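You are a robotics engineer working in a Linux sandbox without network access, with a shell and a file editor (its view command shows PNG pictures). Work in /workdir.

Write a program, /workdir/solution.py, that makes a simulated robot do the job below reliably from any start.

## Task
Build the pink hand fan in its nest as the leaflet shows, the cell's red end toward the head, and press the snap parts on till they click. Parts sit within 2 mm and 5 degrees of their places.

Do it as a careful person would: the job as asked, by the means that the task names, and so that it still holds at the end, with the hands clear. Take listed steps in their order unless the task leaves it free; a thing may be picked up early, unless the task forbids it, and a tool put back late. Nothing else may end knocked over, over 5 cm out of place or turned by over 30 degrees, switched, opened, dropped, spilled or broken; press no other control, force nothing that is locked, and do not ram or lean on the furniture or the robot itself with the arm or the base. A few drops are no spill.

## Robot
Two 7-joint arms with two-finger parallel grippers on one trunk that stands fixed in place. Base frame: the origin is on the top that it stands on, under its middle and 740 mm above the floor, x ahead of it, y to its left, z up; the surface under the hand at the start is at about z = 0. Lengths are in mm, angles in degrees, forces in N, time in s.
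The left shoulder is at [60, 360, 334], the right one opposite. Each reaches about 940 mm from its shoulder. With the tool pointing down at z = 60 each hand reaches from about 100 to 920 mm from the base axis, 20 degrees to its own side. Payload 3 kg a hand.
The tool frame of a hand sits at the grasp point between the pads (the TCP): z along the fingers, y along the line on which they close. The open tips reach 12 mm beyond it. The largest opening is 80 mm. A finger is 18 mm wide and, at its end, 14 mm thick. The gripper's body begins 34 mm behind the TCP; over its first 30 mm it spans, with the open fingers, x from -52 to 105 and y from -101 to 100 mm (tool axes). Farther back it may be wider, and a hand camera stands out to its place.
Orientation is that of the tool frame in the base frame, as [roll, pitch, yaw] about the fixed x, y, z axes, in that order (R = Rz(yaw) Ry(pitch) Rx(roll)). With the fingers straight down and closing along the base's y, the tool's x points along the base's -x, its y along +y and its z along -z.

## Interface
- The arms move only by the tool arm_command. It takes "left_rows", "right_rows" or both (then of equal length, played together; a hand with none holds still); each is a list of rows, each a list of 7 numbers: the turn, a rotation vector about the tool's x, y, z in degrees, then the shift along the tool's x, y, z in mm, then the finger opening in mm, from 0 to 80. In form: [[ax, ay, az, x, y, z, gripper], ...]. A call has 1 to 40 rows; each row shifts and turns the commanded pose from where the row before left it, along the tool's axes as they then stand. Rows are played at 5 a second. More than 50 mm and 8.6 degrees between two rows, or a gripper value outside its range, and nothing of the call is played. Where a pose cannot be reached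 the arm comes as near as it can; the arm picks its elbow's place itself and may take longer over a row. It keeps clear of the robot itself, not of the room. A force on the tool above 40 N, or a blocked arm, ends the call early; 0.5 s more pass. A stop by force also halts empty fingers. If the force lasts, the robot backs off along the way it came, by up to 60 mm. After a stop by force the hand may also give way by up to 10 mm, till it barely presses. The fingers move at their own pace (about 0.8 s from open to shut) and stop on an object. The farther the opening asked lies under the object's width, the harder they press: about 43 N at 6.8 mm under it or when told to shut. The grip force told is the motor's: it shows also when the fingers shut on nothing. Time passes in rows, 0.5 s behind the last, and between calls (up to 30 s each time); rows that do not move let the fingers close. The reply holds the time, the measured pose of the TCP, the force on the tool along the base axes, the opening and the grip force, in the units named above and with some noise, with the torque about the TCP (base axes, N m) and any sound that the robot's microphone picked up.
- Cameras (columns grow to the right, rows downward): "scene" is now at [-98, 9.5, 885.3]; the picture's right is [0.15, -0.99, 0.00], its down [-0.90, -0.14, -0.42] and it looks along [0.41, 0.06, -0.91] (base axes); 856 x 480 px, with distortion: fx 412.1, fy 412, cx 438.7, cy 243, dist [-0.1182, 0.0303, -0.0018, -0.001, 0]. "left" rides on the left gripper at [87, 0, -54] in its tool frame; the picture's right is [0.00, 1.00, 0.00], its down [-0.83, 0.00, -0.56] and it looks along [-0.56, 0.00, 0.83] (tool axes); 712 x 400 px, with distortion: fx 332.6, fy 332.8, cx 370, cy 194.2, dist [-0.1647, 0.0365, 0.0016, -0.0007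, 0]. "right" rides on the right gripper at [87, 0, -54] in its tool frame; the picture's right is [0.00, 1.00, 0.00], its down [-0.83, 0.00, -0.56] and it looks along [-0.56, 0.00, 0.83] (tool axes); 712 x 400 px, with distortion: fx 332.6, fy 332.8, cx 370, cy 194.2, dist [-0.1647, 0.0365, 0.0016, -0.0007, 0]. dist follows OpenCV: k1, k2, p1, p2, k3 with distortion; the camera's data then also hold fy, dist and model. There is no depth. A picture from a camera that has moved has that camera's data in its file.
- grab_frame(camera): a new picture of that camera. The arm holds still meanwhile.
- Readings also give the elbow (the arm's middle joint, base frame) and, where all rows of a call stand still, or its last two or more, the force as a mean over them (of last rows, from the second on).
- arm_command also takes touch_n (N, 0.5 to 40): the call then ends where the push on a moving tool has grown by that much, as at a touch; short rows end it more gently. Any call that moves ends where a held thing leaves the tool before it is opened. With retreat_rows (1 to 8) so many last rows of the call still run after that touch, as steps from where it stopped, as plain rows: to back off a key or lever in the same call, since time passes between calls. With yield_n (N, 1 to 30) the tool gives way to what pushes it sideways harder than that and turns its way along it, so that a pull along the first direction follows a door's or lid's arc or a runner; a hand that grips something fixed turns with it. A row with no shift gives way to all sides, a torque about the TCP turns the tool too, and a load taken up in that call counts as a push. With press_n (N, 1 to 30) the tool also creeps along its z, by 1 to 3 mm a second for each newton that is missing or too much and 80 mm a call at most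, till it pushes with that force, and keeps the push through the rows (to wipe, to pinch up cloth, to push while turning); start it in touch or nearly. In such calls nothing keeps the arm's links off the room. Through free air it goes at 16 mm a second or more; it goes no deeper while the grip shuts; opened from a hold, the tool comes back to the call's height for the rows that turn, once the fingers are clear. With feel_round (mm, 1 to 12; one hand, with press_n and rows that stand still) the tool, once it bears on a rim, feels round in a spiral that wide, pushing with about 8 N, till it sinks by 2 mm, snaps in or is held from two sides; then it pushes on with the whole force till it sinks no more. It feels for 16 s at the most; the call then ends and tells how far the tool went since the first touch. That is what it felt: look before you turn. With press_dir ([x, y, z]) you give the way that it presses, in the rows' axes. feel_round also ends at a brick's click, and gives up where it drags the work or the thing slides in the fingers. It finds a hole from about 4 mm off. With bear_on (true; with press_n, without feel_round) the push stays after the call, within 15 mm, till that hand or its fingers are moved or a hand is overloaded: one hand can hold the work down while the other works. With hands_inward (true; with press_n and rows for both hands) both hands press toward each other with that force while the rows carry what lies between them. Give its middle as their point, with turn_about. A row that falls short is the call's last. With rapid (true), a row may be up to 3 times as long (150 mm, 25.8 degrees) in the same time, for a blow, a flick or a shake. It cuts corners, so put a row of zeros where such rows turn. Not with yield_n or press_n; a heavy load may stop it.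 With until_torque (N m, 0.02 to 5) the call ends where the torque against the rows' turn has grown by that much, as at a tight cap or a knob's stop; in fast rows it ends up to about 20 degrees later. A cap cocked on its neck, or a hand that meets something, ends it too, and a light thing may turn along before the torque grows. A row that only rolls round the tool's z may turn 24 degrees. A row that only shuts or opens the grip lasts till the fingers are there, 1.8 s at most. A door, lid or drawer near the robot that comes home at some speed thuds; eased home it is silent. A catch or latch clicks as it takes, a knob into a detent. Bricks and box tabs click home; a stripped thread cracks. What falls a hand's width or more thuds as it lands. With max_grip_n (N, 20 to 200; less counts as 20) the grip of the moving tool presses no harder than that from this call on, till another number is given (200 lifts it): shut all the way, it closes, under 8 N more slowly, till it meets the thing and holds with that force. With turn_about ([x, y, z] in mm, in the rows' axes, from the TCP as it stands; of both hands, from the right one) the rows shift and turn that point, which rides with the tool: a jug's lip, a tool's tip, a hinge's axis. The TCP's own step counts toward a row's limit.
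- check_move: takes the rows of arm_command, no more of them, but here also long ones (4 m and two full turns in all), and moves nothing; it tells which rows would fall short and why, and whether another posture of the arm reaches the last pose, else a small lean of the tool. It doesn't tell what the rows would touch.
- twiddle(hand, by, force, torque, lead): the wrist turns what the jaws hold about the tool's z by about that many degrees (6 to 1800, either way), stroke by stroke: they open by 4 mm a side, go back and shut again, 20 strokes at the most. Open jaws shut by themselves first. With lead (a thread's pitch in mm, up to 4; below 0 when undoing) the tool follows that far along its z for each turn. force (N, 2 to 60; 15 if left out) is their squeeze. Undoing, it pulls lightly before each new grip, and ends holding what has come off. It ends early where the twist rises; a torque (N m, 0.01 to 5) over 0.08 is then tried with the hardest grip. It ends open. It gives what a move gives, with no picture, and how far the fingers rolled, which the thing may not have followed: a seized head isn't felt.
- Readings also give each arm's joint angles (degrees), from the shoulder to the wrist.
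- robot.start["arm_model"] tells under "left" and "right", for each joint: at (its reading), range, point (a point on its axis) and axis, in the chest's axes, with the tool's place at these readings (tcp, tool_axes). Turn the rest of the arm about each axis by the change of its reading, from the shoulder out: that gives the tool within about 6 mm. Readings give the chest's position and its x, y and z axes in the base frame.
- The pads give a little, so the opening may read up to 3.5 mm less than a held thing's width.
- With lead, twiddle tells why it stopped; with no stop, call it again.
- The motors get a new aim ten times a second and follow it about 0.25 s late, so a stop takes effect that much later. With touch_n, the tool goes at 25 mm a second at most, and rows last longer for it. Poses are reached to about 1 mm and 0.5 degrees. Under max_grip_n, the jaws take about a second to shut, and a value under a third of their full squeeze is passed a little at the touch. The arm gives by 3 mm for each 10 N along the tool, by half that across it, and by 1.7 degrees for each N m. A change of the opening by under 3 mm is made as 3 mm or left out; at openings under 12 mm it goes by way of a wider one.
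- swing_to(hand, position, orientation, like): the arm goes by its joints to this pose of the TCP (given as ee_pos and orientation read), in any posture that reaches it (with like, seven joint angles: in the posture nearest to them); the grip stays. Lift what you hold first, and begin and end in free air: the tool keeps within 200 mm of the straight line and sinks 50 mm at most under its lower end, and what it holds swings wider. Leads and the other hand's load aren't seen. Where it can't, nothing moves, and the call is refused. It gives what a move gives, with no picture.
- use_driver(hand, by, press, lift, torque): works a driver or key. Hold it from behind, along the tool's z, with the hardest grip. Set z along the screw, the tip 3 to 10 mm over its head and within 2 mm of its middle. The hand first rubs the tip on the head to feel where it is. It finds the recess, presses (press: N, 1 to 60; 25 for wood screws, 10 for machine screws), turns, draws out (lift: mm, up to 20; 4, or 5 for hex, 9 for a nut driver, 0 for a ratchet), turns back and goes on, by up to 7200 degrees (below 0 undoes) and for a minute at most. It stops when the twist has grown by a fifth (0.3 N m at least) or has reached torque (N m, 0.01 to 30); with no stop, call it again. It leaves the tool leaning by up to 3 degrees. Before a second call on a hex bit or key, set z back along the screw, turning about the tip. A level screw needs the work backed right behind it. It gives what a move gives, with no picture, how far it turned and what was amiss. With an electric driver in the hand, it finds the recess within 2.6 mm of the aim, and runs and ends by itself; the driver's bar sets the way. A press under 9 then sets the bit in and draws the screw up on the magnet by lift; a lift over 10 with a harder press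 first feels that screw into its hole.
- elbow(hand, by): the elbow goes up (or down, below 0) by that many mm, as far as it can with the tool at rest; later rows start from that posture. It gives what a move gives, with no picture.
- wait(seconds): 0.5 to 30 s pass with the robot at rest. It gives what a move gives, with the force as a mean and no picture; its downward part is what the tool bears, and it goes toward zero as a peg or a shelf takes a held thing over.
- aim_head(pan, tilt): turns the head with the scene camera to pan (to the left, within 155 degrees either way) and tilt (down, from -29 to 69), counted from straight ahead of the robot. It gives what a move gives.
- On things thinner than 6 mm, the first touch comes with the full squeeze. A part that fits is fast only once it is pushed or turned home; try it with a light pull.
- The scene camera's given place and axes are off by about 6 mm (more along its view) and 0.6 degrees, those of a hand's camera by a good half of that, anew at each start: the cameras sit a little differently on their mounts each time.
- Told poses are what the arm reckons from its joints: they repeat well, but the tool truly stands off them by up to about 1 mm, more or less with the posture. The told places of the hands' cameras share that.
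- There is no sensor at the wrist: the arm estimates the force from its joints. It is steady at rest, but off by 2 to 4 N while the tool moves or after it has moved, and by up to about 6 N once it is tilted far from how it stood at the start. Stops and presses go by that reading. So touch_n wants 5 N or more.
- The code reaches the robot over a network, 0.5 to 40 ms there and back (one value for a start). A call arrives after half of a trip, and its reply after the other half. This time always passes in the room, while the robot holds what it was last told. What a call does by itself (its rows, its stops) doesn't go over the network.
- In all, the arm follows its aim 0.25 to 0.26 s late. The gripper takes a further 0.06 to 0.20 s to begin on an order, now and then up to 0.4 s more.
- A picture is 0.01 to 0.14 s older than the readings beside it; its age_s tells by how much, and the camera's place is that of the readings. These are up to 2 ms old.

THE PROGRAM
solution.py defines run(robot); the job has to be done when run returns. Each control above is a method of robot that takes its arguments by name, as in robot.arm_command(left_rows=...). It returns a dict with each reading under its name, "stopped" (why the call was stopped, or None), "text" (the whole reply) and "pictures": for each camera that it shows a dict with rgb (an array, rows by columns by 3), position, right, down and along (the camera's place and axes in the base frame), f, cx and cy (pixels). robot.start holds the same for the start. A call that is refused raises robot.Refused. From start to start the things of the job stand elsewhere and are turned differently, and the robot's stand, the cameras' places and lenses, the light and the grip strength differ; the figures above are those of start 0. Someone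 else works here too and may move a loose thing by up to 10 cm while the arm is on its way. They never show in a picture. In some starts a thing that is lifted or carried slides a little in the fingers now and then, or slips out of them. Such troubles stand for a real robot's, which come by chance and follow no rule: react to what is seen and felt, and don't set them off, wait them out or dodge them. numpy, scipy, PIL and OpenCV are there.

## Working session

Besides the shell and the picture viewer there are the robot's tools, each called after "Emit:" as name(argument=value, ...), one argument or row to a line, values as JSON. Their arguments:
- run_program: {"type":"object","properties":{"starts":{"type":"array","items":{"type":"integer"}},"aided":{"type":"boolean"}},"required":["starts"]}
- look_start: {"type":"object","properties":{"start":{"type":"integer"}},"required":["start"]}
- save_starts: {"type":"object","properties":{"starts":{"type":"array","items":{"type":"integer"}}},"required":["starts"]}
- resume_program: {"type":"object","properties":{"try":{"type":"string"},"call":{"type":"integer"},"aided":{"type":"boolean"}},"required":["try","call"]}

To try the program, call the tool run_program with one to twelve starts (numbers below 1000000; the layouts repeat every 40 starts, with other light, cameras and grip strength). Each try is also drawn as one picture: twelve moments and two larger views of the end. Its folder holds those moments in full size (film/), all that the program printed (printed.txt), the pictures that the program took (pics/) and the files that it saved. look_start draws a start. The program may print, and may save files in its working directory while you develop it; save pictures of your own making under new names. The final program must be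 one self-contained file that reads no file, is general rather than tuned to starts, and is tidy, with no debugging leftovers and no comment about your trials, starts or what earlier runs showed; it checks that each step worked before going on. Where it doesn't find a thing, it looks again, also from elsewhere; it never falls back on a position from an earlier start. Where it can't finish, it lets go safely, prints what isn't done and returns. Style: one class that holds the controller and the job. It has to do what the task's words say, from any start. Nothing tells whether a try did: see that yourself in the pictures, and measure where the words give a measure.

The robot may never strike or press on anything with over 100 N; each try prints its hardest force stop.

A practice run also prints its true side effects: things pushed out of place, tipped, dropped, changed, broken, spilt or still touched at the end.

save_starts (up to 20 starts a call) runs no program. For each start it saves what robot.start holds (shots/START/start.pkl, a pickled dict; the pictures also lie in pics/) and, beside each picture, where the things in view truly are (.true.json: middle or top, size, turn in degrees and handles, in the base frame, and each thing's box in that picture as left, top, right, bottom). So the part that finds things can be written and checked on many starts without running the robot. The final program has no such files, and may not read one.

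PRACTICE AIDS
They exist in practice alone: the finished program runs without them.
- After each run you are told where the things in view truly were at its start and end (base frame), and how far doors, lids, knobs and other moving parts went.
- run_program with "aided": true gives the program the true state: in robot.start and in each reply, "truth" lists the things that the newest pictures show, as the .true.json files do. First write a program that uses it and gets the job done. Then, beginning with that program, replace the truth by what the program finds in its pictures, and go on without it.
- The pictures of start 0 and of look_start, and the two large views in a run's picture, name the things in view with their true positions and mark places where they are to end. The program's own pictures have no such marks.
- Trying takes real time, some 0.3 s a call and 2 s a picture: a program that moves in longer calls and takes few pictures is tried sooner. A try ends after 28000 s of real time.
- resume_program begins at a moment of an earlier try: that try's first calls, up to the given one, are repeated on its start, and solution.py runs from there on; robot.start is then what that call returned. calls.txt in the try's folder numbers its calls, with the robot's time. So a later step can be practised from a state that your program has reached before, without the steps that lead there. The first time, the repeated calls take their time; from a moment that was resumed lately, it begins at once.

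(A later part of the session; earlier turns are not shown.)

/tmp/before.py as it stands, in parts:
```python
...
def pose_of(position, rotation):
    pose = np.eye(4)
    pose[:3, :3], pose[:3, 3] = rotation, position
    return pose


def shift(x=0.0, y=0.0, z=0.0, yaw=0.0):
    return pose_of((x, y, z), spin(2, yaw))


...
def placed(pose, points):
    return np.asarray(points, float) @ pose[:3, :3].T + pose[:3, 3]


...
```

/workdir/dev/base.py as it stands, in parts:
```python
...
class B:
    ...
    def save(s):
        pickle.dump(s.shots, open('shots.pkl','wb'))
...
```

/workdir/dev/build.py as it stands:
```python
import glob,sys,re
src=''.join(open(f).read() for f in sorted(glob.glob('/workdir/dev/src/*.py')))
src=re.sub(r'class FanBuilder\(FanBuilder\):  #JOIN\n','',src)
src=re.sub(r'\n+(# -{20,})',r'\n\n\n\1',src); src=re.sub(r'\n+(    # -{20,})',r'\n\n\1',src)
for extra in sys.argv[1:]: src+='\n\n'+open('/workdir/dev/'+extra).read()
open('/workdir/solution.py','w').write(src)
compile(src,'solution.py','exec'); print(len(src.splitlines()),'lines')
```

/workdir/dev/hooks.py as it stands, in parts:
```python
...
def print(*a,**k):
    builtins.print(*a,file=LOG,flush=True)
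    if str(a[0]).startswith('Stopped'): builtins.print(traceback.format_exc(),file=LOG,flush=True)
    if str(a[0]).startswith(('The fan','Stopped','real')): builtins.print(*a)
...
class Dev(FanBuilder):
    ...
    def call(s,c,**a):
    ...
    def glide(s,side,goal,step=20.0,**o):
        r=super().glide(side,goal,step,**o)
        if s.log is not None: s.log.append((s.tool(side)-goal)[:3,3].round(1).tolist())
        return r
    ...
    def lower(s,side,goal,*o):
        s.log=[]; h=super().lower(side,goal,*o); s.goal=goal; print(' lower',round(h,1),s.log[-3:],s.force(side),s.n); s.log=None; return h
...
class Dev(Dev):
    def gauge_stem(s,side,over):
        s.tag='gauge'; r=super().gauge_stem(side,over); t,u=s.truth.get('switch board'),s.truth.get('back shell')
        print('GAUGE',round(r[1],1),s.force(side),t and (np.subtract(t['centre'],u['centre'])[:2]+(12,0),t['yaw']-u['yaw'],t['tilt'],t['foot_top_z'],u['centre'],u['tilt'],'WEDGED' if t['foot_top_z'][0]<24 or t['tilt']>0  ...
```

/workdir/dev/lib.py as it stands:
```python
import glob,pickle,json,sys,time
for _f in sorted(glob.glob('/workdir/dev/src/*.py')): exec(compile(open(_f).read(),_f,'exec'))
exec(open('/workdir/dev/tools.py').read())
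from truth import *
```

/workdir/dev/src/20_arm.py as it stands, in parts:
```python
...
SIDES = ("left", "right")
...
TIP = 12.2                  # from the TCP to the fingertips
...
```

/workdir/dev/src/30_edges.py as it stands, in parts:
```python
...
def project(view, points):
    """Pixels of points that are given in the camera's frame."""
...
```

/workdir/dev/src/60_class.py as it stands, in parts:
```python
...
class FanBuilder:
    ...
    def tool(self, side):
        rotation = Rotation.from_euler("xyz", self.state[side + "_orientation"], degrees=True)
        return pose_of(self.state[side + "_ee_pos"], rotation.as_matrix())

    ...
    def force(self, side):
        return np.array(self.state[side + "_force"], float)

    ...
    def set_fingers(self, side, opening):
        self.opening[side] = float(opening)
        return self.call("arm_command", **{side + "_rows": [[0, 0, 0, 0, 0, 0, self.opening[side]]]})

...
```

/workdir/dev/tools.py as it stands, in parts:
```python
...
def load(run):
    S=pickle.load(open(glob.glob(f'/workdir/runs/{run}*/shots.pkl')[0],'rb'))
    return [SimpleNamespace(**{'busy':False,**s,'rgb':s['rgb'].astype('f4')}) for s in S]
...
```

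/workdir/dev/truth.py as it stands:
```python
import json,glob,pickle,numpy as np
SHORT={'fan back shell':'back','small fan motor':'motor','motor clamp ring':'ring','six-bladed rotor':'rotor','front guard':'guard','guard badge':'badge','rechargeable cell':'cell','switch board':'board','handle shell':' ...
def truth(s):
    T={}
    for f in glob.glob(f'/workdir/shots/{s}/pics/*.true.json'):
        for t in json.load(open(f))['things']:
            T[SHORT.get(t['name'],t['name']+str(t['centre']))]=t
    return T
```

```bash
cd /workdir; grep -H "GAUGE\|SLIP\|STOP\|askew" runs/074*/log.txt | cut -c10-170; grep "CUP\|aside back\|grip back" runs/074_start320/log.txt | cut -c1-150; grep -A40 "===== handle" runs/074_start323/log.txt | cut -c1-170
```

```text
start320/log.txt:--- move aside cell {'only_if_askew': True}
start320/log.txt:  STOP 225 swing_to stopped (left hand): the held thing left the tool; the commanded pose is now the measured one
start320/log.txt: SLIP front guard [364.  83.  74.] 226 29
start320/log.txt:GAUGE 0.3 [-0.2 -0.4  1.6] (array([0., 0.]), -1.0, 0, [24.0, 44.0], [304.0, 79.0, 20.0], 0, '')
start323/log.txt:--- move aside switch board {'only_if_askew': True}
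start323/log.txt: SLIP clamp ring [ 423. -330.   -0.] 171 24
start323/log.txt:GAUGE 1.9 [-0.3  0.5  0.2] (array([ 2., -1.]), -2.0, 1, [23.0, 44.0], [353.0, 30.0, 20.0], 0, 'WEDGED')
start323/log.txt:GAUGE 2.0 [ 0.9 -2.1 -0.8] (array([ 2., -1.]), -1.0, 2, [23.0, 44.0], [353.0, 31.0, 20.0], 0, 'WEDGED')
start323/log.txt:GAUGE 1.9 [1.9 0.  0.1] (array([ 1., -1.]), -1.0, 2, [23.0, 44.0], [354.0, 31.0, 20.0], 0, 'WEDGED')
start323/log.txt:GAUGE 1.7 [-0.4 -1.3  0. ] (array([ 2., -1.]), -1.0, 2, [23.0, 44.0], [353.0, 31.0, 20.0], 0, 'WEDGED')
start324/log.txt:--- move aside switch board {'only_if_askew': True}
start324/log.txt:GAUGE 0.3 [-0.1  0.  -1.6] (array([0., 0.]), 0.0, 0, [24.0, 44.0], [254.0, 30.0, 20.0], 0, '')
start325/log.txt:--- move aside cell {'only_if_askew': True}
start325/log.txt:--- move aside switch board {'only_if_askew': True}
start325/log.txt:GAUGE 0.1 [ 0.2  0.6 -0.4] (array([-1.,  0.]), 0.0, 0, [24.0, 44.0], [354.0, 330.0, 20.0], 0, '')
start326/log.txt:--- move aside switch board {'only_if_askew': True}
start326/log.txt:GAUGE 0.3 [-0.6 -1.5  1.1] (array([ 0., -1.]), 0.0, 0, [24.0, 44.0], [304.0, -70.0, 20.0], 0, '')
start326/log.txt:  STOP 379 swing_to stopped (left hand): the arm was blocked (arm near the robot's body); the commanded pose is now the measured one
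start327/log.txt:--- move aside switch board {'only_if_askew': True}
start327/log.txt:GAUGE 0.4 [-1.1 -1.8 -0.4] (array([0., 0.]), 0.0, 0, [24.0, 44.0], [354.0, -70.0, 20.0], 0, '')
start328/log.txt:--- move aside switch board {'only_if_askew': True}
start328/log.txt:GAUGE 0.3 [ 1.4  0.5 -0.2] (array([0., 0.]), 0.0, 0, [24.0, 44.0], [354.0, -70.0, 20.0], 0, '')
start329/log.txt:--- move aside cell {'only_if_askew': True}
start329/log.txt:--- move aside switch board {'only_if_askew': True}
start329/log.txt:GAUGE 0.3 [ 1.  -0.8 -0.4] (array([ 0., -1.]), 0.0, 0, [24.0, 44.0], [354.0, 30.0, 20.0], 0, '')
start330/log.txt:--- move aside cell {'only_if_askew': True}
start330/log.txt:--- move aside switch board {'only_if_askew': True}
start330/log.txt:  STOP 210 arm_command stopped in row 1 (left hand): the force on the tool passed its limit at 46 N (the readings are from after the stop); the 
start330/log.txt:GAUGE 0.3 [-1.5  0.  -1.3] (array([0., 0.]), 0.0, 0, [24.0, 44.0], [304.0, 80.0, 20.0], 0, '')
start331/log.txt:  STOP 53 swing_to stopped (right hand): the held thing left the tool; the commanded pose is now the measured one
start331/log.txt: SLIP cell [389. -96.  50.] 54 13
start331/log.txt:--- move aside switch board {'only_if_askew': True}
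start331/log.txt:  STOP 334 swing_to stopped (left hand): the held thing left the tool; the commanded pose is now the measured one
start331/log.txt: SLIP switch board [ 370. -126.   67.] 335 42
start331/log.txt:GAUGE 0.5 [-1.7  0.7 -1.1] (array([0., 0.]), -1.0, 0, [24.0, 44.0], [354.0, 30.0, 20.0], 0, '')
start332/log.txt:--- move aside cell {'only_if_askew': True}
start332/log.txt:--- move aside switch board {'only_if_askew': True}
start332/log.txt:GAUGE 0.3 [ 0.7 -0.3  0.3] (array([-1.,  1.]), 0.0, 0, [24.0, 44.0], [354.0, -70.0, 20.0], 0, '')
start333/log.txt:  STOP 53 arm_command stopped in row 3 (right hand): the held thing left the tool; the commanded pose is now the measured one
start333/log.txt: SLIP cell [311.  10.  58.] 55 13
start333/log.txt:  STOP 263 swing_to stopped (left hand): the held thing left the tool; the commanded pose is now the measured one
start333/log.txt: SLIP front guard [378. 117.  70.] 264 34
start333/log.txt:GAUGE 0.3 [-0.2 -1.7  0. ] (array([-1.,  0.]), 0.0, 0, [24.0, 44.0], [354.0, 30.0, 20.0], 0, '')
--- move aside back shell {}
 grip back shell ('right', 195, 'aside', 46, 150, 0, '', '', '', [69, 38, 1, 105, -1, 37, -79]) 0.8
 grip back shell ('right', 172, 'aside', 46, 150, 0, '', '', '', [69, 38, 1, 105, -1, 37, -79]) 0.8
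CUP held ('TRUE', [-52.6, 30.1, 6.7], 0, 30) 29.6
 aside back shell True [109.86 107.95 -44.78]
CUP True
 grip back shell ('right', 139, 'direct', 49.3, -45, 0, '', '', '', [49, 30, 37, 132, -38, 29, -199]) 0.1
 grip back shell ('right', 137, 'direct', 49.3, -45, 0, '', '', '', [46, 31, 40, 131, -41, 30, -197]) 0.1
===== handle shell 361 477.5
 grip handle shell ('right', 183, 'direct', 49, 70, 0, '', '', '', [68, 70, -2, 46, 2, 64, -3]) 0.2
 fit handle shell [361.33 374.61   0.01] 71 tilt 0 0.89 80
 grip handle shell ('right', 137, 'direct', 49, 71, 0, '', '', '', [67, 69, 2, 47, -2, 64, -3]) 0.2
 gripped [ 0.06 -0.05 -0.15 -0.01] ('TRUE', [0.4, 0.3, 7.4], 0, 0)
 take True 376 33.5 29.2
 slide True [-0.  0. -0.] [0.68 0.68 0.68 0.68] ('TRUE', [0.2, -0.3, 7.6], 0, 0)
 fan [ 0.25 -0.03  0.31 -0.  ] [-0.22 -0.2   0.07]
 lower 1.0 [[-0.3, -0.3, 0.2], [-0.2, -0.2, -0.4], [0.1, -0.2, 1.0]] [ 0.1 -1.   3.1] 384
 lower 1.7 [[-0.3, -0.4, -0.4], [0.4, -0.5, 0.1], [0.6, -0.1, 2.7]] [ 1.  -1.2  1.8] 392
 press True 1.6/3 1.6/6 1.5/9 1.1/13 1.0/16 0.2/15 0.4/6 [0.49 0.32]
 insert True ([305.0, 30.0, 29.0], [20.0, 38.0], -90.0, 0)
GAUGE 1.9 [-0.3  0.5  0.2] (array([ 2., -1.]), -2.0, 1, [23.0, 44.0], [353.0, 30.0, 20.0], 0, 'WEDGED')
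 lower 0.1 [[0.3, -0.7, 0.1], [0.3, 0.0, 0.3], [0.4, 0.2, 1.1]] [ 1.7 -0.6  4.8] 410
GAUGE 2.0 [ 0.9 -2.1 -0.8] (array([ 2., -1.]), -1.0, 2, [23.0, 44.0], [353.0, 31.0, 20.0], 0, 'WEDGED')
 lower 0.1 [[-0.1, 0.1, -0.3], [0.2, 0.1, 0.7], [-0.5, -0.1, 1.1]] [1.4 0.  2.5] 423
GAUGE 1.9 [1.9 0.  0.1] (array([ 1., -1.]), -1.0, 2, [23.0, 44.0], [354.0, 31.0, 20.0], 0, 'WEDGED')
 lower 0.3 [[-0.5, -0.2, -0.2], [-0.7, -0.2, -0.4], [0.1, 0.4, 1.3]] [ 1.2 -1.6  0.1] 436
GAUGE 1.7 [-0.4 -1.3  0. ] (array([ 2., -1.]), -1.0, 2, [23.0, 44.0], [353.0, 31.0, 20.0], 0, 'WEDGED')
===== push button 443 580.8
 grip push button ('right', 10, 'direct', 30, -20, 0, '', '', '', [32, 18, 1, 143, 0, 19, 53]) 0.1
 fit push button [ 454.9  -107.08    0.  ] 0 tilt 0 0.98 47
 grip push button ('right', 9, 'direct', 30, -20, 0, '', '', '', [32, 18, 1, 143, 0, 19, 53]) 0.1
 gripped [-0.02 -0.16 -0.16 -0.  ] ('TRUE', [-0.3, 0.7, 7.9], 0, 76)
 take True 457 14.0 29.1
 slide True [ 0.  0. -0.] [0.65 0.65 0.65 0.65] ('TRUE', [-0.5, 0.4, 8.4], 0, 76)
 fan [-0.22  0.08  0.22  0.03] [0.12 0.64 0.  ]
 lower 4.5 [[0.5, 0.0, 0.0], [-0.3, 0.3, 0.1], [-0.1, 0.3, 7.5]] [ 0.3 -0.9  1.3] 466
 slide True [ 0.  0. -0.] [0.7 0.7 0.7 0.7] ('TRUE', [0.3, -0.1, 8.0], 1, 76)
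 fan [-0.    0.    0.12  0.03] [0.1  0.86 0.  ]
 lower 2.3 [[-0.2, 0.6, 0.1], [-0.2, 0.4, -0.2], [1.0, -0.8, 5.3]] [ 1.6 -3.2  2.5] 475
 press True 2.3/5 2.2/7 -0.5/6 -0.4/7 -1.3/7 -1.3/5 [ 1.35 -1.5 ]
 insert True ([346.0, 28.0, 43.0], [38.0, 47.0], -14.0, 2)
The fan is built.
real 627 cpu 67
```

```bash
cd /workdir/dev; cat > mkprobe.py <<'E'
"""mkprobe.py RUN: state for resuming at the first stem gauge; prints the call number"""
from lib import *
import re
S=load(sys.argv[1]); i=[i for i,v in enumerate(S) if v.tag.startswith('gauge')][0]; v=S[i]
calls=[l.split() for l in open(glob.glob(f'/workdir/runs/{sys.argv[1]}*/calls.txt')[0])]
k=[c[0] for c in calls if len(c)>3 and c[3]=='grab_frame' and abs(float(c[1])-v.time)<0.3]
open('probe_state.py','w').write(f'''
def begin(robot):
    start=dict(robot.start); pics={{}}
    for c in ('left','right','scene'):
        r=robot.grab_frame(camera=c); pics.update(r['pictures']); start.update(r)
    r=robot.wait(seconds=0.5); start.update(r); start['pictures']=pics
    class R:
        def __getattr__(s,k): return start if k=='start' else getattr(robot,k)
    s=Dev(R()); s.side={v.camera!r}
    s.mount[s.side]=np.array({v.mount.round(6).tolist()})
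    s.nest=s.nest_for[s.side]=np.array({v.nest_for[v.camera].round(6).tolist()})
    s.fan=np.array({v.fan.round(6).tolist()}); s.built={v.built}
    s.opening={{c:float(min(80,round(s.state[c+'_grip_width']))) for c in SIDES}}
    return s
''')
print(k,v.time,v.camera)
E
python mkprobe.py 074_start323
cat > x_probe.py <<'E'
def wedged(s): t=s.truth['switch board']; return t['foot_top_z'][0]<24 or t['tilt']>0
def grab(s,load,width=16,close=0):
    side=s.side; s.set_fingers(side,width); s.lower(side,pose_of(placed(s.hole,(0,0,TIP)),s.over),1)
    s.glide(side,shift(z=-load/3.3 if load else 0.7)@s.tool(side),1.5); s.set_fingers(side,close)
def rows(s,steps,**o):
    """steps: (dx,dy,dz,rx,ry,rz,n) in the hole's frame"""
    R=s.over.T@s.hole[:3,:3]; log=[]
    for *d,n in steps:
        r=np.r_[R@d[3:],R@d[:3]]/n
        s.call('arm_command',**{s.side+'_rows':[[*r.tolist(),s.opening[s.side]]]*n},**o)
        log.append((s.force(s.side).round().astype(int).tolist(),placed(inv(s.hole)@s.tool(s.side),(0,0,TIP)).round(1).tolist()))
    print('   w',s.state[s.side+'_grip_width'],log)
def about(s,x,y=0): return dict(turn_about=(s.over.T@s.hole[:3,:3]@(x,y,0)+(0,0,TIP)).tolist())
REM={
 'shove-':lambda s:(grab(s,4),rows(s,[(-3,0,0,0,0,0,3),(-2,0,0,0,0,0,2),(-2,0,0,0,0,0,2),(5,0,0,0,0,0,3)])),
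 'shove+':lambda s:(grab(s,4),rows(s,[(2,0,0,0,0,0,3),(2,0,0,0,0,0,2),(2,0,0,0,0,0,2),(-5,0,0,0,0,0,3)])),
 'lift':lambda s:(grab(s,0),rows(s,[(0,0,3,0,0,0,3),(0,0,2,0,0,0,2),(0,0,-5,0,0,0,3)])),
 'twist':lambda s:(grab(s,4),rows(s,[(0,0,0,0,0,15,4),(0,0,0,0,0,-30,8),(0,0,0,0,0,15,4)])),
 'lever20':lambda s:(grab(s,12),rows(s,[(0,0,0,0,10,0,5),(0,0,0,0,10,0,5),(0,0,0,0,-20,0,8)],**about(s,9))),
 'lever-20':lambda s:(grab(s,12),rows(s,[(0,0,0,0,-10,0,5),(0,0,0,0,-10,0,5),(0,0,0,0,20,0,8)],**about(s,-9))),
 'side':lambda s:(grab(s,4),rows(s,[(0,3,0,0,0,0,3),(0,-6,0,0,0,0,5),(0,3,0,0,0,0,3)])),
 'roll':lambda s:(grab(s,8),rows(s,[(0,0,0,7,0,0,4),(0,0,0,-7,0,0,4)],**about(s,0,-16)),rows(s,[(0,0,0,-7,0,0,4),(0,0,0,7,0,0,4)],**about(s,0,16))),
}
def run(robot):
    s=begin(robot); s.over=s.tool(s.side)[:3,:3]; s.hole,off=s.gauge_stem(s.side,s.over)
    for name in ORDER:
        if not wedged(s): break
        print('>>',name); REM[name](s); s.hole,off=s.gauge_stem(s.side,s.over); t=s.truth['handle shell']; print('   cover',t['centre'],t['tilt'])
E
echo "ORDER='shove- shove+ twist side roll lever20 lever-20'.split()" > order.py; cd ..; python dev/build.py hooks.py probe_state.py x_probe.py order.py
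```

```text
['430'] 529.8 right
2063 lines
```

Emit:
resume_program(
  try="074_start323",
  call=430,
  aided=true,
)

```text
start 323: the program ran to its end; ended at 660 s after 116 calls; force stops 0; side effects: none; picture: runs/075_start323/film.png
truly, at the start (base frame, mm): fan back shell middle [366.0, 215.0, 10.0], turned -85.0 degrees; small fan motor middle [104.0, -220.0, 13.0], turned -98.0 degrees; switch board middle [257.0, -257.0, 10.0], turned -152.0 degrees; motor clamp ring middle [423.0, -329.0, 5.0], turned 14.0 degrees; six-bladed rotor middle [295.0, -319.0, 7.0], turned -110.0 degrees; front guard middle [538.0, 393.0, 16.0], turned -160.0 degrees; guard badge middle [407.0, -227.0, 5.0], turned 151.0 degrees; rechargeable cell middle [396.0, 26.0, 19.0], turned -65.0 degrees; handle shell middle [361.0, 375.0, 9.0], turned -18.0 degrees; push button middle [455.0, -107.0, 5.0], turned -35.0 degrees; hand fan leaflet middle [610.0, 54.0, 133.0], turned -88.0 degrees; unfinished fan middle [381.0, -463.0, 34.0], turned -93.0 degrees; unfinished fan middle [466.0, -547.0, 34.0], turned -87.0 degrees; cell rest middle [288.0, -135.0, 9.0], turned -90.0 degrees; unfinished fan middle [291.0, -549.0, 34.0], turned -85.0 degrees; unfinished fan middle [466.0, -628.0, 34.0], turned -92.0 degrees
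truly, at the end (base frame, mm): fan back shell middle [353.0, 31.0, 20.0], turned -90.0 degrees; switch board middle [343.0, 30.0, 34.0], turned -90.0 degrees; motor clamp ring middle [413.0, 31.0, 24.0], turned 38.0 degrees; six-bladed rotor middle [413.0, 31.0, 37.0], turned -27.0 degrees; front guard middle [413.0, 31.0, 40.0], turned 160.0 degrees; guard badge middle [413.0, 31.0, 53.0], turned 171.0 degrees; handle shell middle [305.0, 30.0, 29.0], turned -90.0 degrees; push button middle [455.0, -107.0, 5.0], turned -35.0 degrees; cell rest middle [288.0, -135.0, 9.0], turned -90.0 degrees; hand fan leaflet middle [610.0, 54.0, 133.0], turned -88.0 degrees
```

```bash
cd /workdir; cat $(ls -d runs/* | tail -1)/log.txt | cut -c1-260
```

```text
GAUGE 2.0 [ 0.  -0.6  0.6] (array([ 2., -1.]), -2.0, 1, [23.0, 44.0], [353.0, 30.0, 20.0], 0, 'WEDGED')
>> shove-
 lower 0.4 [[0.3, -0.8, -0.6], [0.2, 0.3, 0.2], [0.8, 0.3, 1.4]] [ 0.8 -0.1  2.5] 10
   w 4.7 [([6, -3, 4], [-0.5, -1.3, 0.5]), ([11, -2, 2], [-0.6, -1.4, 0.5]), ([16, -4, 3], [-0.8, -1.3, 0.8]), ([5, -3, 4], [-0.6, -1.4, 0.5])]
GAUGE 1.9 [ 1.3 -1.1  0.3] (array([ 2., -2.]), -2.0, 2, [23.0, 44.0], [352.0, 30.0, 20.0], 0, 'WEDGED')
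   cover [304.0, 30.0, 29.0] 0
>> shove+
 lower -0.1 [[0.0, -0.1, 0.2], [-0.1, -0.1, 0.5], [0.0, 0.4, 0.9]] [ 2.1 -0.2  2.1] 26
   w 4.7 [([-4, -2, 4], [1.0, -0.1, -0.0]), ([-10, -2, 5], [1.1, -0.1, -0.0]), ([-15, -4, 7], [1.2, -0.0, -0.0]), ([-1, -1, 3], [1.1, -0.1, 0.1])]
GAUGE 1.9 [ 0.6 -0.9 -1.1] (array([ 1., -1.]), -2.0, 2, [23.0, 44.0], [354.0, 31.0, 20.0], 0, 'WEDGED')
   cover [305.0, 31.0, 29.0] 0
>> twist
 lower 0.2 [[-0.5, 0.3, 0.3], [-0.2, 0.3, 0.4], [0.3, 0.8, 1.2]] [ 1.  -1.1  2.9] 42
   w 4.7 [([2, -6, 4], [0.4, -1.3, 0.3]), ([3, -6, 5], [0.7, -0.8, 0.4]), ([1, -6, 8], [0.2, -1.0, 0.3])]
GAUGE 1.9 [ 1.  -0.9 -0.5] (array([ 2., -1.]), -1.0, 2, [23.0, 44.0], [353.0, 31.0, 20.0], 0, 'WEDGED')
   cover [305.0, 31.0, 29.0] 0
>> side
 lower 0.4 [[0.2, 0.1, -0.6], [0.2, 0.1, 0.0], [-0.0, 0.5, 1.4]] [ 3.3 -2.3  5.1] 57
   w 4.7 [([0, -13, 10], [-0.2, -1.1, 0.6]), ([0, 2, 5], [-0.4, -1.9, 0.5]), ([0, -5, 7], [-0.4, -1.2, 0.4])]
GAUGE 1.9 [ 0.8 -1.4  0.1] (array([ 2., -1.]), -1.0, 2, [23.0, 44.0], [353.0, 31.0, 20.0], 0, 'WEDGED')
   cover [304.0, 31.0, 29.0] 0
>> roll
 lower 0.3 [[-0.0, 0.3, 0.1], [-0.1, 0.2, -0.1], [-0.0, 0.9, 1.3]] [0.8 0.3 2.1] 72
   w 4.7 [([0, -3, 5], [0.3, -1.3, 1.1]), ([0, -4, 8], [0.6, -1.0, 0.5])]
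   w 4.7 [([-2, -3, 6], [0.3, 0.1, 2.4]), ([-2, -4, 7], [0.3, -1.1, 0.2])]
GAUGE 1.8 [ 0.6 -1.2  1.2] (array([ 2., -1.]), -1.0, 2, [23.0, 44.0], [353.0, 31.0, 20.0], 0, 'WEDGED')
   cover [305.0, 31.0, 29.0] 0
>> lever20
 lower 0.4 [[0.3, 0.0, 0.1], [0.1, 0.0, 0.6], [-0.7, 0.2, 1.4]] [ 1.2 -1.   1.3] 88
   w 4.4 [([-2, -4, 9], [-0.4, -0.8, 1.5]), ([-1, -5, 11], [-0.1, -0.9, 2.8]), ([1, -6, 14], [0.2, -0.9, 1.7])]
GAUGE 1.8 [0.1 0.1 0. ] (array([ 2., -1.]), 0.0, 2, [23.0, 44.0], [353.0, 31.0, 20.0], 0, 'WEDGED')
   cover [305.0, 31.0, 29.0] 0
>> lever-20
 lower 0.4 [[-0.1, -0.3, 0.2], [-0.4, -0.2, -0.3], [-0.7, 0.2, 1.4]] [ 0.6 -0.7  1.7] 103
   w 4.4 [([1, -5, 10], [-0.4, -0.8, 1.5]), ([0, -6, 10], [-0.6, -0.7, 2.8]), ([-2, -5, 17], [-1.0, -0.9, 3.2])]
GAUGE 1.7 [ 0.3 -1.1 -0.4] (array([ 2., -1.]), 0.0, 2, [23.0, 44.0], [353.0, 31.0, 20.0], 0, 'WEDGED')
   cover [305.0, 30.0, 29.0] 0
```

```bash
cd /workdir; cat dev/t_wedge.py | head -30; cd dev; python t_wedge.py 2>&1 | tail -22 | cut -c1-230
```

```text
import glob,pickle,re,sys,numpy as np,multiprocessing as mp
def one(f):
    log=open(f.replace('shots.pkl','log.txt')).read()
    if 'The fan is built' not in log or '===== handle shell' not in log: return
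    S=pickle.load(open(f,'rb')); seq=[]
    for s in S:
        t=s['truth'].get('switch board'); u=s['truth'].get('back shell')
        if t and u and 'switch board' in s['built']: seq.append((s['tag'],t['foot_top_z'][0],t['tilt'],t['centre'][0]-u['centre'][0]+12,t['centre'][1]-u['centre'][1],t['yaw']-u['yaw']))
    part=log[log.index('===== handle shell'):log.index('===== push button')]
    return f.split('/')[3],seq,[l for l in part.split('\n') if l.startswith((' lower',' press',' insert','  HEARD','  STOP'))]
if __name__=='__main__':
    F=sorted(glob.glob('/workdir/runs/03[0-9]_start*/shots.pkl')+glob.glob('/workdir/runs/0[45][0-9]_start*/shots.pkl'))
    F=[f for f in F if glob.glob(f.replace('shots.pkl','log.txt'))]
    R=[r for r in mp.Pool(2).map(one,F,1) if r]; pickle.dump(R,open('wedge.pkl','wb'))
    print(len(R))
    for n,seq,L in R:
        k=[i for i,q in enumerate(seq) if q[1]<24 or q[2]>0]
        if k:
            print(n,'before:',seq[k[0]-1] if k[0] else None,'first:',seq[k[0]])
            for l in L:
                if l.startswith((' press','  HEARD','  STOP')): print('     ',l[:150])
038_start290 before: ('over handle shell', 24.0, 0, 0.0, 0.0, 0.0) first: ('hover push button', 23.0, 2, 2.0, 0.0, 0.0)
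       press True 1.0/5 1.0/8 0.9/10 0.8/15 0.8/17 0.7/20 0.7/23 -0.3/24 -0.3/8 [-0.09  0.68]
041_start1018 before: ('over handle shell', 24.0, 0, 0.0, 0.0, 0.0) first: ('hover push button', 23.0, 1, 1.0, 0.0, 2.0)
       press True 1.5/2 1.5/4 1.4/7 1.2/12 1.2/14 1.1/16 1.2/18 0.1/20 0.3/5 [-0.17 -0.06]
042_start1047 before: ('gauge released', 24.0, 0, 1.0, 0.0, 0.0) first: ('gauge pressed', 23.0, 1, 1.0, 0.0, 1.0)
       press True 1.4/4 1.3/7 1.2/10 1.1/15 0.0/15 0.2/5 [0.23 0.31]
042_start1048 before: None first: ('hover handle shell', 23.0, 1, 2.0, 0.0, -1.0)
       press True 1.7/2 1.6/5 1.5/14 1.4/15 1.3/18 1.3/20 0.2/21 0.6/0 [0.38 0.04]
047_start2028 before: ('over handle shell', 24.0, 0, 0.0, 0.0, 0.0) first: ('hover push button', 23.0, 3, 1.0, 1.0, 7.0)
       press True 1.3/4 1.2/6 1.0/9 1.0/11 0.8/16 -0.1/17 0.0/5 [-0.23  0.31]
048_start3040 before: ('over handle shell', 24.0, 0, 0.0, -1.0, 0.0) first: ('hover push button', 23.0, 1, -2.0, 0.0, 0.0)
       press True 1.3/6 1.2/10 1.0/14 0.2/20 2.5/2 [ 0.12 -0.64]
049_start69 before: ('over handle shell', 24.0, 0, 0.0, 0.0, 0.0) first: ('hover push button', 24.0, 1, 1.0, 1.0, 4.0)
       press True 1.2/8 1.1/10 1.1/12 1.0/15 0.9/18 0.2/23 0.4/5 [-0.12  0.5 ]
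050_start1053 before: ('over handle shell', 24.0, 0, 0.0, 1.0, 0.0) first: ('hover push button', 23.0, 1, 1.0, 0.0, -1.0)
       press True 1.5/3 1.4/6 1.3/8 1.2/14 1.2/17 1.1/19 0.1/20 0.3/4 [-0.04 -0.14]
050_start282 before: ('over handle shell', 24.0, 0, 0.0, 0.0, 0.0) first: ('hover push button', 23.0, 1, 1.0, 1.0, -5.0)
       press True 1.5/3 1.4/8 1.2/11 1.2/14 1.1/16 0.7/18 0.9/3 [ 0.23 -0.24]
050_start294 before: ('over handle shell', 24.0, 0, 0.0, 0.0, 0.0) first: ('hover push button', 23.0, 2, 1.0, 0.0, -1.0)
       press True 1.1/2 1.0/5 0.9/8 0.8/10 0.7/15 -0.4/15 -0.2/4 [0.03 0.06]
050_start299 before: ('over handle shell', 24.0, 0, -1.0, 0.0, 0.0) first: ('hover push button', 23.0, 2, 1.0, 0.0, 0.0)
       press True 2.1/5 2.0/8 2.0/10 1.8/16 0.8/17 1.0/3 [0.1  0.05]
```

```bash
cd /workdir/dev; cat > t_tmp.py <<'E'
from lib import *
from PIL import Image
ims=[]
for run in ('042_start1048','042_start1047'):
    S=load(run)
    for i,v in enumerate(S):
        if 'switch board' in v.built and v.camera!='scene':
            t=v.truth['switch board']; print(run,i,v.tag,t['foot_top_z'],t['tilt'],t['centre'],v.truth['back shell']['centre'], 'handle shell' in v.built)
            if v.tag.startswith('gauge') and 'handle shell' not in v.built and not v.held:
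                p=project(v,placed(inv(v.pose)@v.nest_for[v.camera]@v.fan,[(-74,0,16)]))[0].astype(int)
                ims.append(cv2.resize(np.clip(v.rgb,0,255).astype('u1')[max(0,p[1]-65):p[1]+65,p[0]-65:p[0]+65],(520,520),interpolation=cv2.INTER_CUBIC))
print(len(ims))
if ims: Image.fromarray(np.hstack(ims[:3])).save('/tmp/a.png')
E
python t_tmp.py | cut -c1-200
```

```text
042_start1048 37 hover handle shell [23.0, 44.0] 1 [343.0, -71.0, 34.0] [353.0, -71.0, 20.0] False
042_start1048 38 gripped handle shell [23.0, 44.0] 1 [343.0, -71.0, 34.0] [353.0, -71.0, 20.0] False
042_start1048 39 over handle shell [23.0, 44.0] 1 [343.0, -71.0, 34.0] [353.0, -71.0, 20.0] False
042_start1048 40 gauge released [23.0, 44.0] 2 [342.0, -71.0, 34.0] [353.0, -71.0, 20.0] False
042_start1048 41 gauge pressed [23.0, 44.0] 2 [343.0, -71.0, 34.0] [353.0, -71.0, 20.0] True
042_start1048 42 hover push button [23.0, 44.0] 2 [343.0, -71.0, 34.0] [353.0, -71.0, 20.0] True
042_start1048 43 gripped push button [23.0, 44.0] 2 [343.0, -71.0, 34.0] [353.0, -71.0, 20.0] True
042_start1048 44 over push button [23.0, 44.0] 2 [343.0, -71.0, 34.0] [353.0, -71.0, 20.0] True
042_start1048 45 final [23.0, 44.0] 2 [342.0, -70.0, 34.0] [352.0, -70.0, 20.0] True
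042_start1048 46 gauge final [23.0, 44.0] 2 [342.0, -70.0, 34.0] [352.0, -70.0, 20.0] True
042_start1048 47 gauge (1, 0) [23.0, 44.0] 2 [343.0, -71.0, 34.0] [354.0, -70.0, 20.0] True
042_start1048 48 gauge (-1, 0) [23.0, 44.0] 2 [342.0, -71.0, 34.0] [352.0, -70.0, 20.0] True
042_start1048 49 gauge (0, 1) [23.0, 44.0] 2 [342.0, -70.0, 34.0] [353.0, -69.0, 20.0] True
042_start1048 50 gauge (0, -1) [23.0, 44.0] 2 [343.0, -72.0, 34.0] [353.0, -71.0, 20.0] True
042_start1047 40 hover handle shell [24.0, 44.0] 0 [342.0, -70.0, 34.0] [353.0, -70.0, 20.0] False
042_start1047 41 hover handle shell [24.0, 44.0] 0 [342.0, -70.0, 34.0] [353.0, -70.0, 20.0] False
042_start1047 42 hover handle shell [24.0, 44.0] 0 [342.0, -70.0, 34.0] [353.0, -70.0, 20.0] False
042_start1047 44 scene [24.0, 44.0] 0 [342.0, -70.0, 34.0] [353.0, -70.0, 20.0] False
042_start1047 45 scene [24.0, 44.0] 0 [342.0, -70.0, 34.0] [353.0, -70.0, 20.0] False
042_start1047 46 scene [24.0, 44.0] 0 [342.0, -70.0, 34.0] [353.0, -70.0, 20.0] False
042_start1047 48 scene [24.0, 44.0] 0 [342.0, -70.0, 34.0] [353.0, -70.0, 20.0] False
042_start1047 49 scene [24.0, 44.0] 0 [342.0, -70.0, 34.0] [353.0, -70.0, 20.0] False
042_start1047 50 scene [24.0, 44.0] 0 [342.0, -70.0, 34.0] [353.0, -70.0, 20.0] False
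042_start1047 51 scene [24.0, 44.0] 0 [342.0, -70.0, 34.0] [353.0, -70.0, 20.0] False
042_start1047 52 gripped handle shell [24.0, 44.0] 0 [342.0, -70.0, 34.0] [353.0, -70.0, 20.0] False
042_start1047 53 over handle shell [24.0, 44.0] 0 [342.0, -70.0, 34.0] [353.0, -70.0, 20.0] False
042_start1047 54 gauge released [24.0, 44.0] 0 [342.0, -70.0, 34.0] [353.0, -70.0, 20.0] False
042_start1047 55 gauge pressed [23.0, 44.0] 1 [343.0, -70.0, 34.0] [354.0, -70.0, 20.0] True
042_start1047 56 hover push button [23.0, 44.0] 1 [343.0, -70.0, 34.0] [354.0, -70.0, 20.0] True
042_start1047 57 gripped push button [23.0, 44.0] 1 [343.0, -70.0, 34.0] [354.0, -70.0, 20.0] True
042_start1047 58 over push button [23.0, 44.0] 1 [343.0, -70.0, 34.0] [354.0, -70.0, 20.0] True
042_start1047 59 final [23.0, 44.0] 1 [342.0, -69.0, 34.0] [352.0, -70.0, 20.0] True
042_start1047 60 gauge final [23.0, 44.0] 1 [342.0, -69.0, 34.0] [352.0, -70.0, 20.0] True
042_start1047 61 gauge (1, 0) [23.0, 44.0] 1 [343.0, -70.0, 34.0] [354.0, -70.0, 20.0] True
042_start1047 62 gauge (-1, 0) [23.0, 44.0] 1 [342.0, -69.0, 34.0] [352.0, -70.0, 20.0] True
042_start1047 63 gauge (0, 1) [23.0, 44.0] 1 [342.0, -69.0, 34.0] [353.0, -70.0, 20.0] True
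042_start1047 64 gauge (0, -1) [23.0, 44.0] 1 [343.0, -70.0, 34.0] [353.0, -71.0, 20.0] True
2
```

View /tmp/a.png

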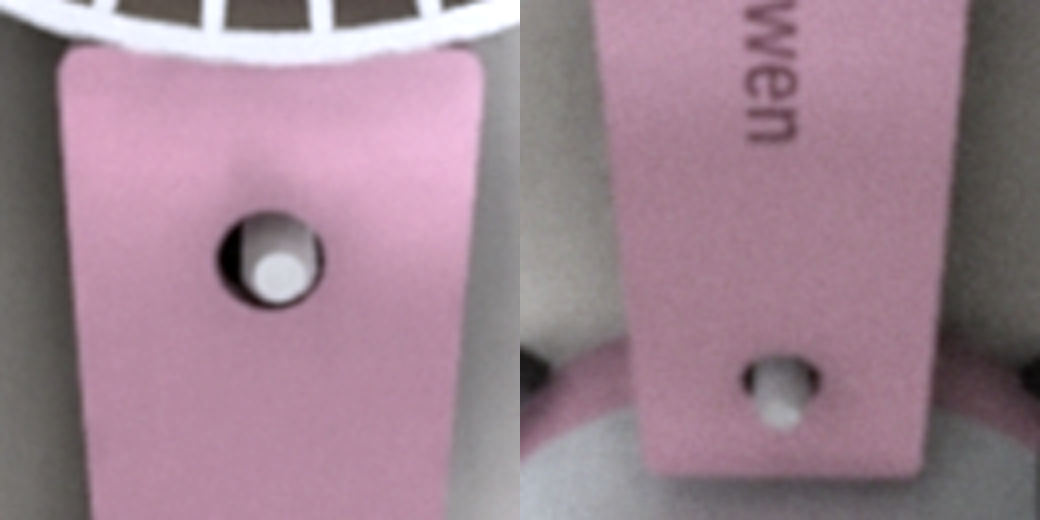

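```bash
cd /workdir/dev; cat > order.py <<'E'
def high(s):
    side=s.side; s.set_fingers(side,16); s.lower(side,pose_of(placed(s.hole,(0,0,TIP)),s.over),1)
    s.glide(side,shift(z=1.5)@s.tool(side),1.5); s.set_fingers(side,0)
REM.update({
 'hard-':lambda s:(high(s),rows(s,[(-5,0,0,0,0,0,3),(-3,0,0,0,0,0,2),(-2,0,0,0,0,0,2),(-2,0,0,0,0,0,2),(0,0,0,0,0,0,10),(11,0,0,0,0,0,4)])),
 'hard+':lambda s:(high(s),rows(s,[(5,0,0,0,0,0,3),(3,0,0,0,0,0,2),(2,0,0,0,0,0,2),(2,0,0,0,0,0,2),(0,0,0,0,0,0,10),(-11,0,0,0,0,0,4)])),
 'press-':lambda s:(high(s),rows(s,[(0,0,-6,0,0,0,4),(-4,0,0,0,0,0,2),(-3,0,0,0,0,0,2),(0,0,0,0,0,0,5),(0,0,6,0,0,0,4),(6,0,0,0,0,0,4)])),
 'lever&-':lambda s:(grab(s,12),rows(s,[(0,0,0,0,6,0,3),(-6,0,0,0,6,0,4),(-2,0,0,0,0,0,4),(7,0,0,0,-12,0,6)],**about(s,9))),
 'lever&+':lambda s:(grab(s,12),rows(s,[(0,0,0,0,6,0,3),(6,0,0,0,6,0,4),(2,0,0,0,0,0,4),(-7,0,0,0,-12,0,6)],**about(s,9))),
})
ORDER='hard- hard+ press- lever&- lever&+'.split()
E
cd ..; python dev/build.py hooks.py probe_state.py x_probe.py order.py
```

```text
2073 lines
```

Emit:
resume_program(
  try="074_start323",
  call=430,
  aided=true,
)

```text
start 323: the program ran to its end; ended at 633 s after 94 calls; force stops 0; side effects: none; picture: runs/076_start323/film.png
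truly, at the start (base frame, mm): fan back shell middle [366.0, 215.0, 10.0], turned -85.0 degrees; small fan motor middle [104.0, -220.0, 13.0], turned -98.0 degrees; switch board middle [257.0, -257.0, 10.0], turned -152.0 degrees; motor clamp ring middle [423.0, -329.0, 5.0], turned 14.0 degrees; six-bladed rotor middle [295.0, -319.0, 7.0], turned -110.0 degrees; front guard middle [538.0, 393.0, 16.0], turned -160.0 degrees; guard badge middle [407.0, -227.0, 5.0], turned 151.0 degrees; rechargeable cell middle [396.0, 26.0, 19.0], turned -65.0 degrees; handle shell middle [361.0, 375.0, 9.0], turned -18.0 degrees; push button middle [455.0, -107.0, 5.0], turned -35.0 degrees; hand fan leaflet middle [610.0, 54.0, 133.0], turned -88.0 degrees; unfinished fan middle [381.0, -463.0, 34.0], turned -93.0 degrees; unfinished fan middle [466.0, -547.0, 34.0], turned -87.0 degrees; cell rest middle [288.0, -135.0, 9.0], turned -90.0 degrees; unfinished fan middle [291.0, -549.0, 34.0], turned -85.0 degrees; unfinished fan middle [466.0, -628.0, 34.0], turned -92.0 degrees
truly, at the end (base frame, mm): fan back shell middle [353.0, 31.0, 20.0], turned -90.0 degrees; switch board middle [343.0, 30.0, 34.0], turned -90.0 degrees; motor clamp ring middle [413.0, 31.0, 24.0], turned 38.0 degrees; six-bladed rotor middle [413.0, 31.0, 37.0], turned -27.0 degrees; front guard middle [413.0, 31.0, 40.0], turned 160.0 degrees; guard badge middle [413.0, 31.0, 53.0], turned 171.0 degrees; handle shell middle [305.0, 31.0, 29.0], turned -90.0 degrees; push button middle [455.0, -107.0, 5.0], turned -35.0 degrees; cell rest middle [288.0, -135.0, 9.0], turned -90.0 degrees; hand fan leaflet middle [610.0, 54.0, 133.0], turned -88.0 degrees
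```

```bash
cd /workdir; grep -v "^ lower" $(ls -d runs/* | tail -1)/log.txt | cut -c1-300
```

```text
GAUGE 1.9 [ 0.7 -0.7  0.4] (array([ 2., -1.]), -2.0, 1, [23.0, 44.0], [353.0, 30.0, 20.0], 0, 'WEDGED')
>> hard-
   w 4.7 [([10, -3, 1], [-0.9, -0.7, 2.3]), ([17, -3, 1], [-1.1, -0.9, 3.0]), ([19, -2, 3], [-1.8, -0.2, 4.4]), ([24, -3, 4], [-2.5, -0.2, 5.1]), ([23, -3, 4], [-2.7, -0.1, 5.3]), ([1, -4, -2], [-1.0, -0.7, 1.0])]
GAUGE 1.8 [ 0.5 -1.1 -0.2] (array([ 1., -1.]), -2.0, 2, [23.0, 44.0], [353.0, 30.0, 20.0], 0, 'WEDGED')
   cover [304.0, 30.0, 29.0] 0
>> hard+
   w 4.4 [([-9, -4, 4], [0.6, -0.9, 1.5]), ([-16, -5, 6], [0.7, -0.9, 1.5]), ([-21, -6, 8], [0.9, -0.9, 1.5]), ([-22, -7, 7], [1.9, -1.1, 1.3]), ([-21, -6, 7], [2.1, -1.0, 1.3]), ([4, -4, 0], [1.7, -0.7, 1.4])]
GAUGE 1.9 [ 1.4 -0.4  0.6] (array([ 2., -1.]), -1.0, 2, [23.0, 44.0], [353.0, 31.0, 20.0], 0, 'WEDGED')
   cover [305.0, 31.0, 29.0] 0
>> press-
   w 4.7 [([-4, -8, 14], [-0.3, -0.9, 0.6]), ([8, -6, 13], [-0.7, -0.9, 0.6]), ([12, -8, 11], [-1.6, -1.2, 0.5]), ([12, -8, 11], [-1.7, -1.2, 0.5]), ([12, -4, -1], [-2.6, -0.9, 3.0]), ([0, -4, 0], [-1.0, -0.2, 1.2])]
GAUGE 1.7 [0.3 0.  0.4] (array([ 2., -1.]), -1.0, 2, [23.0, 44.0], [353.0, 31.0, 20.0], 0, 'WEDGED')
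   cover [305.0, 31.0, 29.0] 0
>> lever&-
   w 4.4 [([0, -5, 8], [1.1, -0.8, 0.5]), ([13, -6, 5], [-0.3, -1.1, 1.5]), ([18, -4, 2], [-0.3, -1.0, 1.7]), ([0, -10, 14], [-0.1, -0.8, 1.4])]
GAUGE 1.7 [ 1.5 -1.3 -0.3] (array([ 1., -1.]), -1.0, 2, [23.0, 44.0], [353.0, 30.0, 20.0], 0, 'WEDGED')
   cover [304.0, 30.0, 29.0] 0
>> lever&+
   w 4.4 [([1, -5, 10], [0.8, -0.1, 0.7]), ([-12, -4, 17], [1.6, -0.1, 1.8]), ([-17, -5, 19], [1.6, -0.1, 1.8]), ([3, -6, 14], [1.8, 0.1, 1.2])]
GAUGE 1.7 [ 1.2 -0.8  1.7] (array([ 2., -1.]), 0.0, 2, [23.0, 44.0], [353.0, 31.0, 20.0], 0, 'WEDGED')
   cover [305.0, 31.0, 29.0] 0
```

```bash
cd /workdir; sed -n 400,431p runs/074_start323/calls.txt | tr '\n' ';' | sed 's/ s arm_command//g'; cd dev; cat > t_tmp.py <<'E'
from lib import *
from PIL import Image
T=pickle.load(open('/workdir/keep/top.pkl','rb')); print(type(T),len(T),type(T[0]))
k=0; ims=[]
for e in T:
    d=e if isinstance(e,dict) else vars(e) if hasattr(e,'__dict__') else None
    if k==0: print(d.keys() if d else [type(x) for x in e]); k=1
E
python t_tmp.py | cut -c1-300; sed -n 1,14p mk_top.py | cut -c1-200
```

```text
400 496.2;401 497.2;402 500.7 s swing_to;403 501.7 s wait;404 501.7 s grab_frame;405 502.5 s check_move;406 503.2;407 504.6;408 505.7;409 506.8;410 508.9;411 510.4;412 511.9;413 513.2;414 513.9;415 515.3;416 516.4;417 517.3;418 519.9;419 520.6;420 521.3;421 522.0;422 522.8;423 523.5;424 524.2;425 525.0;426 526.3;427 527.4;428 528.7;429 529.8 s wait;430 529.8 s grab_frame;431 530.7;<class 'list'> 351 <class 'dict'>
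dict_keys(['busy', 'camera', 'pose', 'rgb', 'focal', 'dist', 'centre', 'covers', 'tag', 'mount', 'tool', 'w', 'truth', 'nest', 'fan', 'built', 'places', 'held', 'time', 'flat', 'room', 'leaflet', 'nest_for', 'joints', 'run', 'i', 'name', 't'])
"""collects labelled hover shots of the parts that can topple -> /workdir/keep/top.pkl"""
from lib import *
import collections
runs=sorted(r.split('/')[-2] for k in ('032','033','034','035') for r in glob.glob(f'/workdir/runs/{k}*/shots.pkl'))
out=[]; cnt=collections.Counter()
for run in runs:
    seen=collections.Counter()
    for i,v in enumerate(load(run)):
        name=v.tag[6:]
        if not v.tag.startswith('hover') or name not in TOPPLES or v.camera=='scene' or name not in v.truth or v.held: continue
        t=v.truth[name]; p=placed(inv(v.pose),np.array([t['centre']]))
        if not in_sight(v,p,25)[0] or norm(p)>260: continue
        if min(abs(t['tilt']-k) for k in (0,90,118,135,180))>2: continue
        pts=np.array(t['centre'])+np.array([[(x,y,0) for x in range(-6,7,2) for y in range(-6,7,2)]])*(2 if name=='clamp ring' else 1)
```

```bash
cd /workdir/dev; cat > t_tmp.py <<'E'
from lib import *
from PIL import Image
T=pickle.load(open('/workdir/keep/top.pkl','rb'))
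c=[e for e in T if e['name']=='handle shell' and e['t']['tilt']>170]; print(len(c))
a=np.clip(c[0]['rgb'],0,255).astype('u1')
S=load('074_start323'); v=[u for u in S if u.tag=='over switch board'][0]; w=[u for u in S if u.tag=='over cell'][0]
S2=load('007_start37') if 0 else None
def crop(v,p,r):
    q=project(v,placed(inv(v.pose),[p]))[0].astype(int); im=np.pad(np.clip(v.rgb,0,255).astype('u1'),((200,200),(200,200),(0,0)))
    return cv2.resize(im[q[1]+200-r:q[1]+200+r,q[0]+200-r:q[0]+200+r],(500,500),interpolation=cv2.INTER_CUBIC)
g=[u for u in S if u.tag=='hover back shell'][-1]
Image.fromarray(np.hstack([crop(SimpleNamespace(**c[0]),c[0]['t']['centre'],170),crop(g,placed(g.places['back shell'],(-75,0,12)),70)])).save('/tmp/a.png')
E
python t_tmp.py | cut -c1-300
```

```text
13
```

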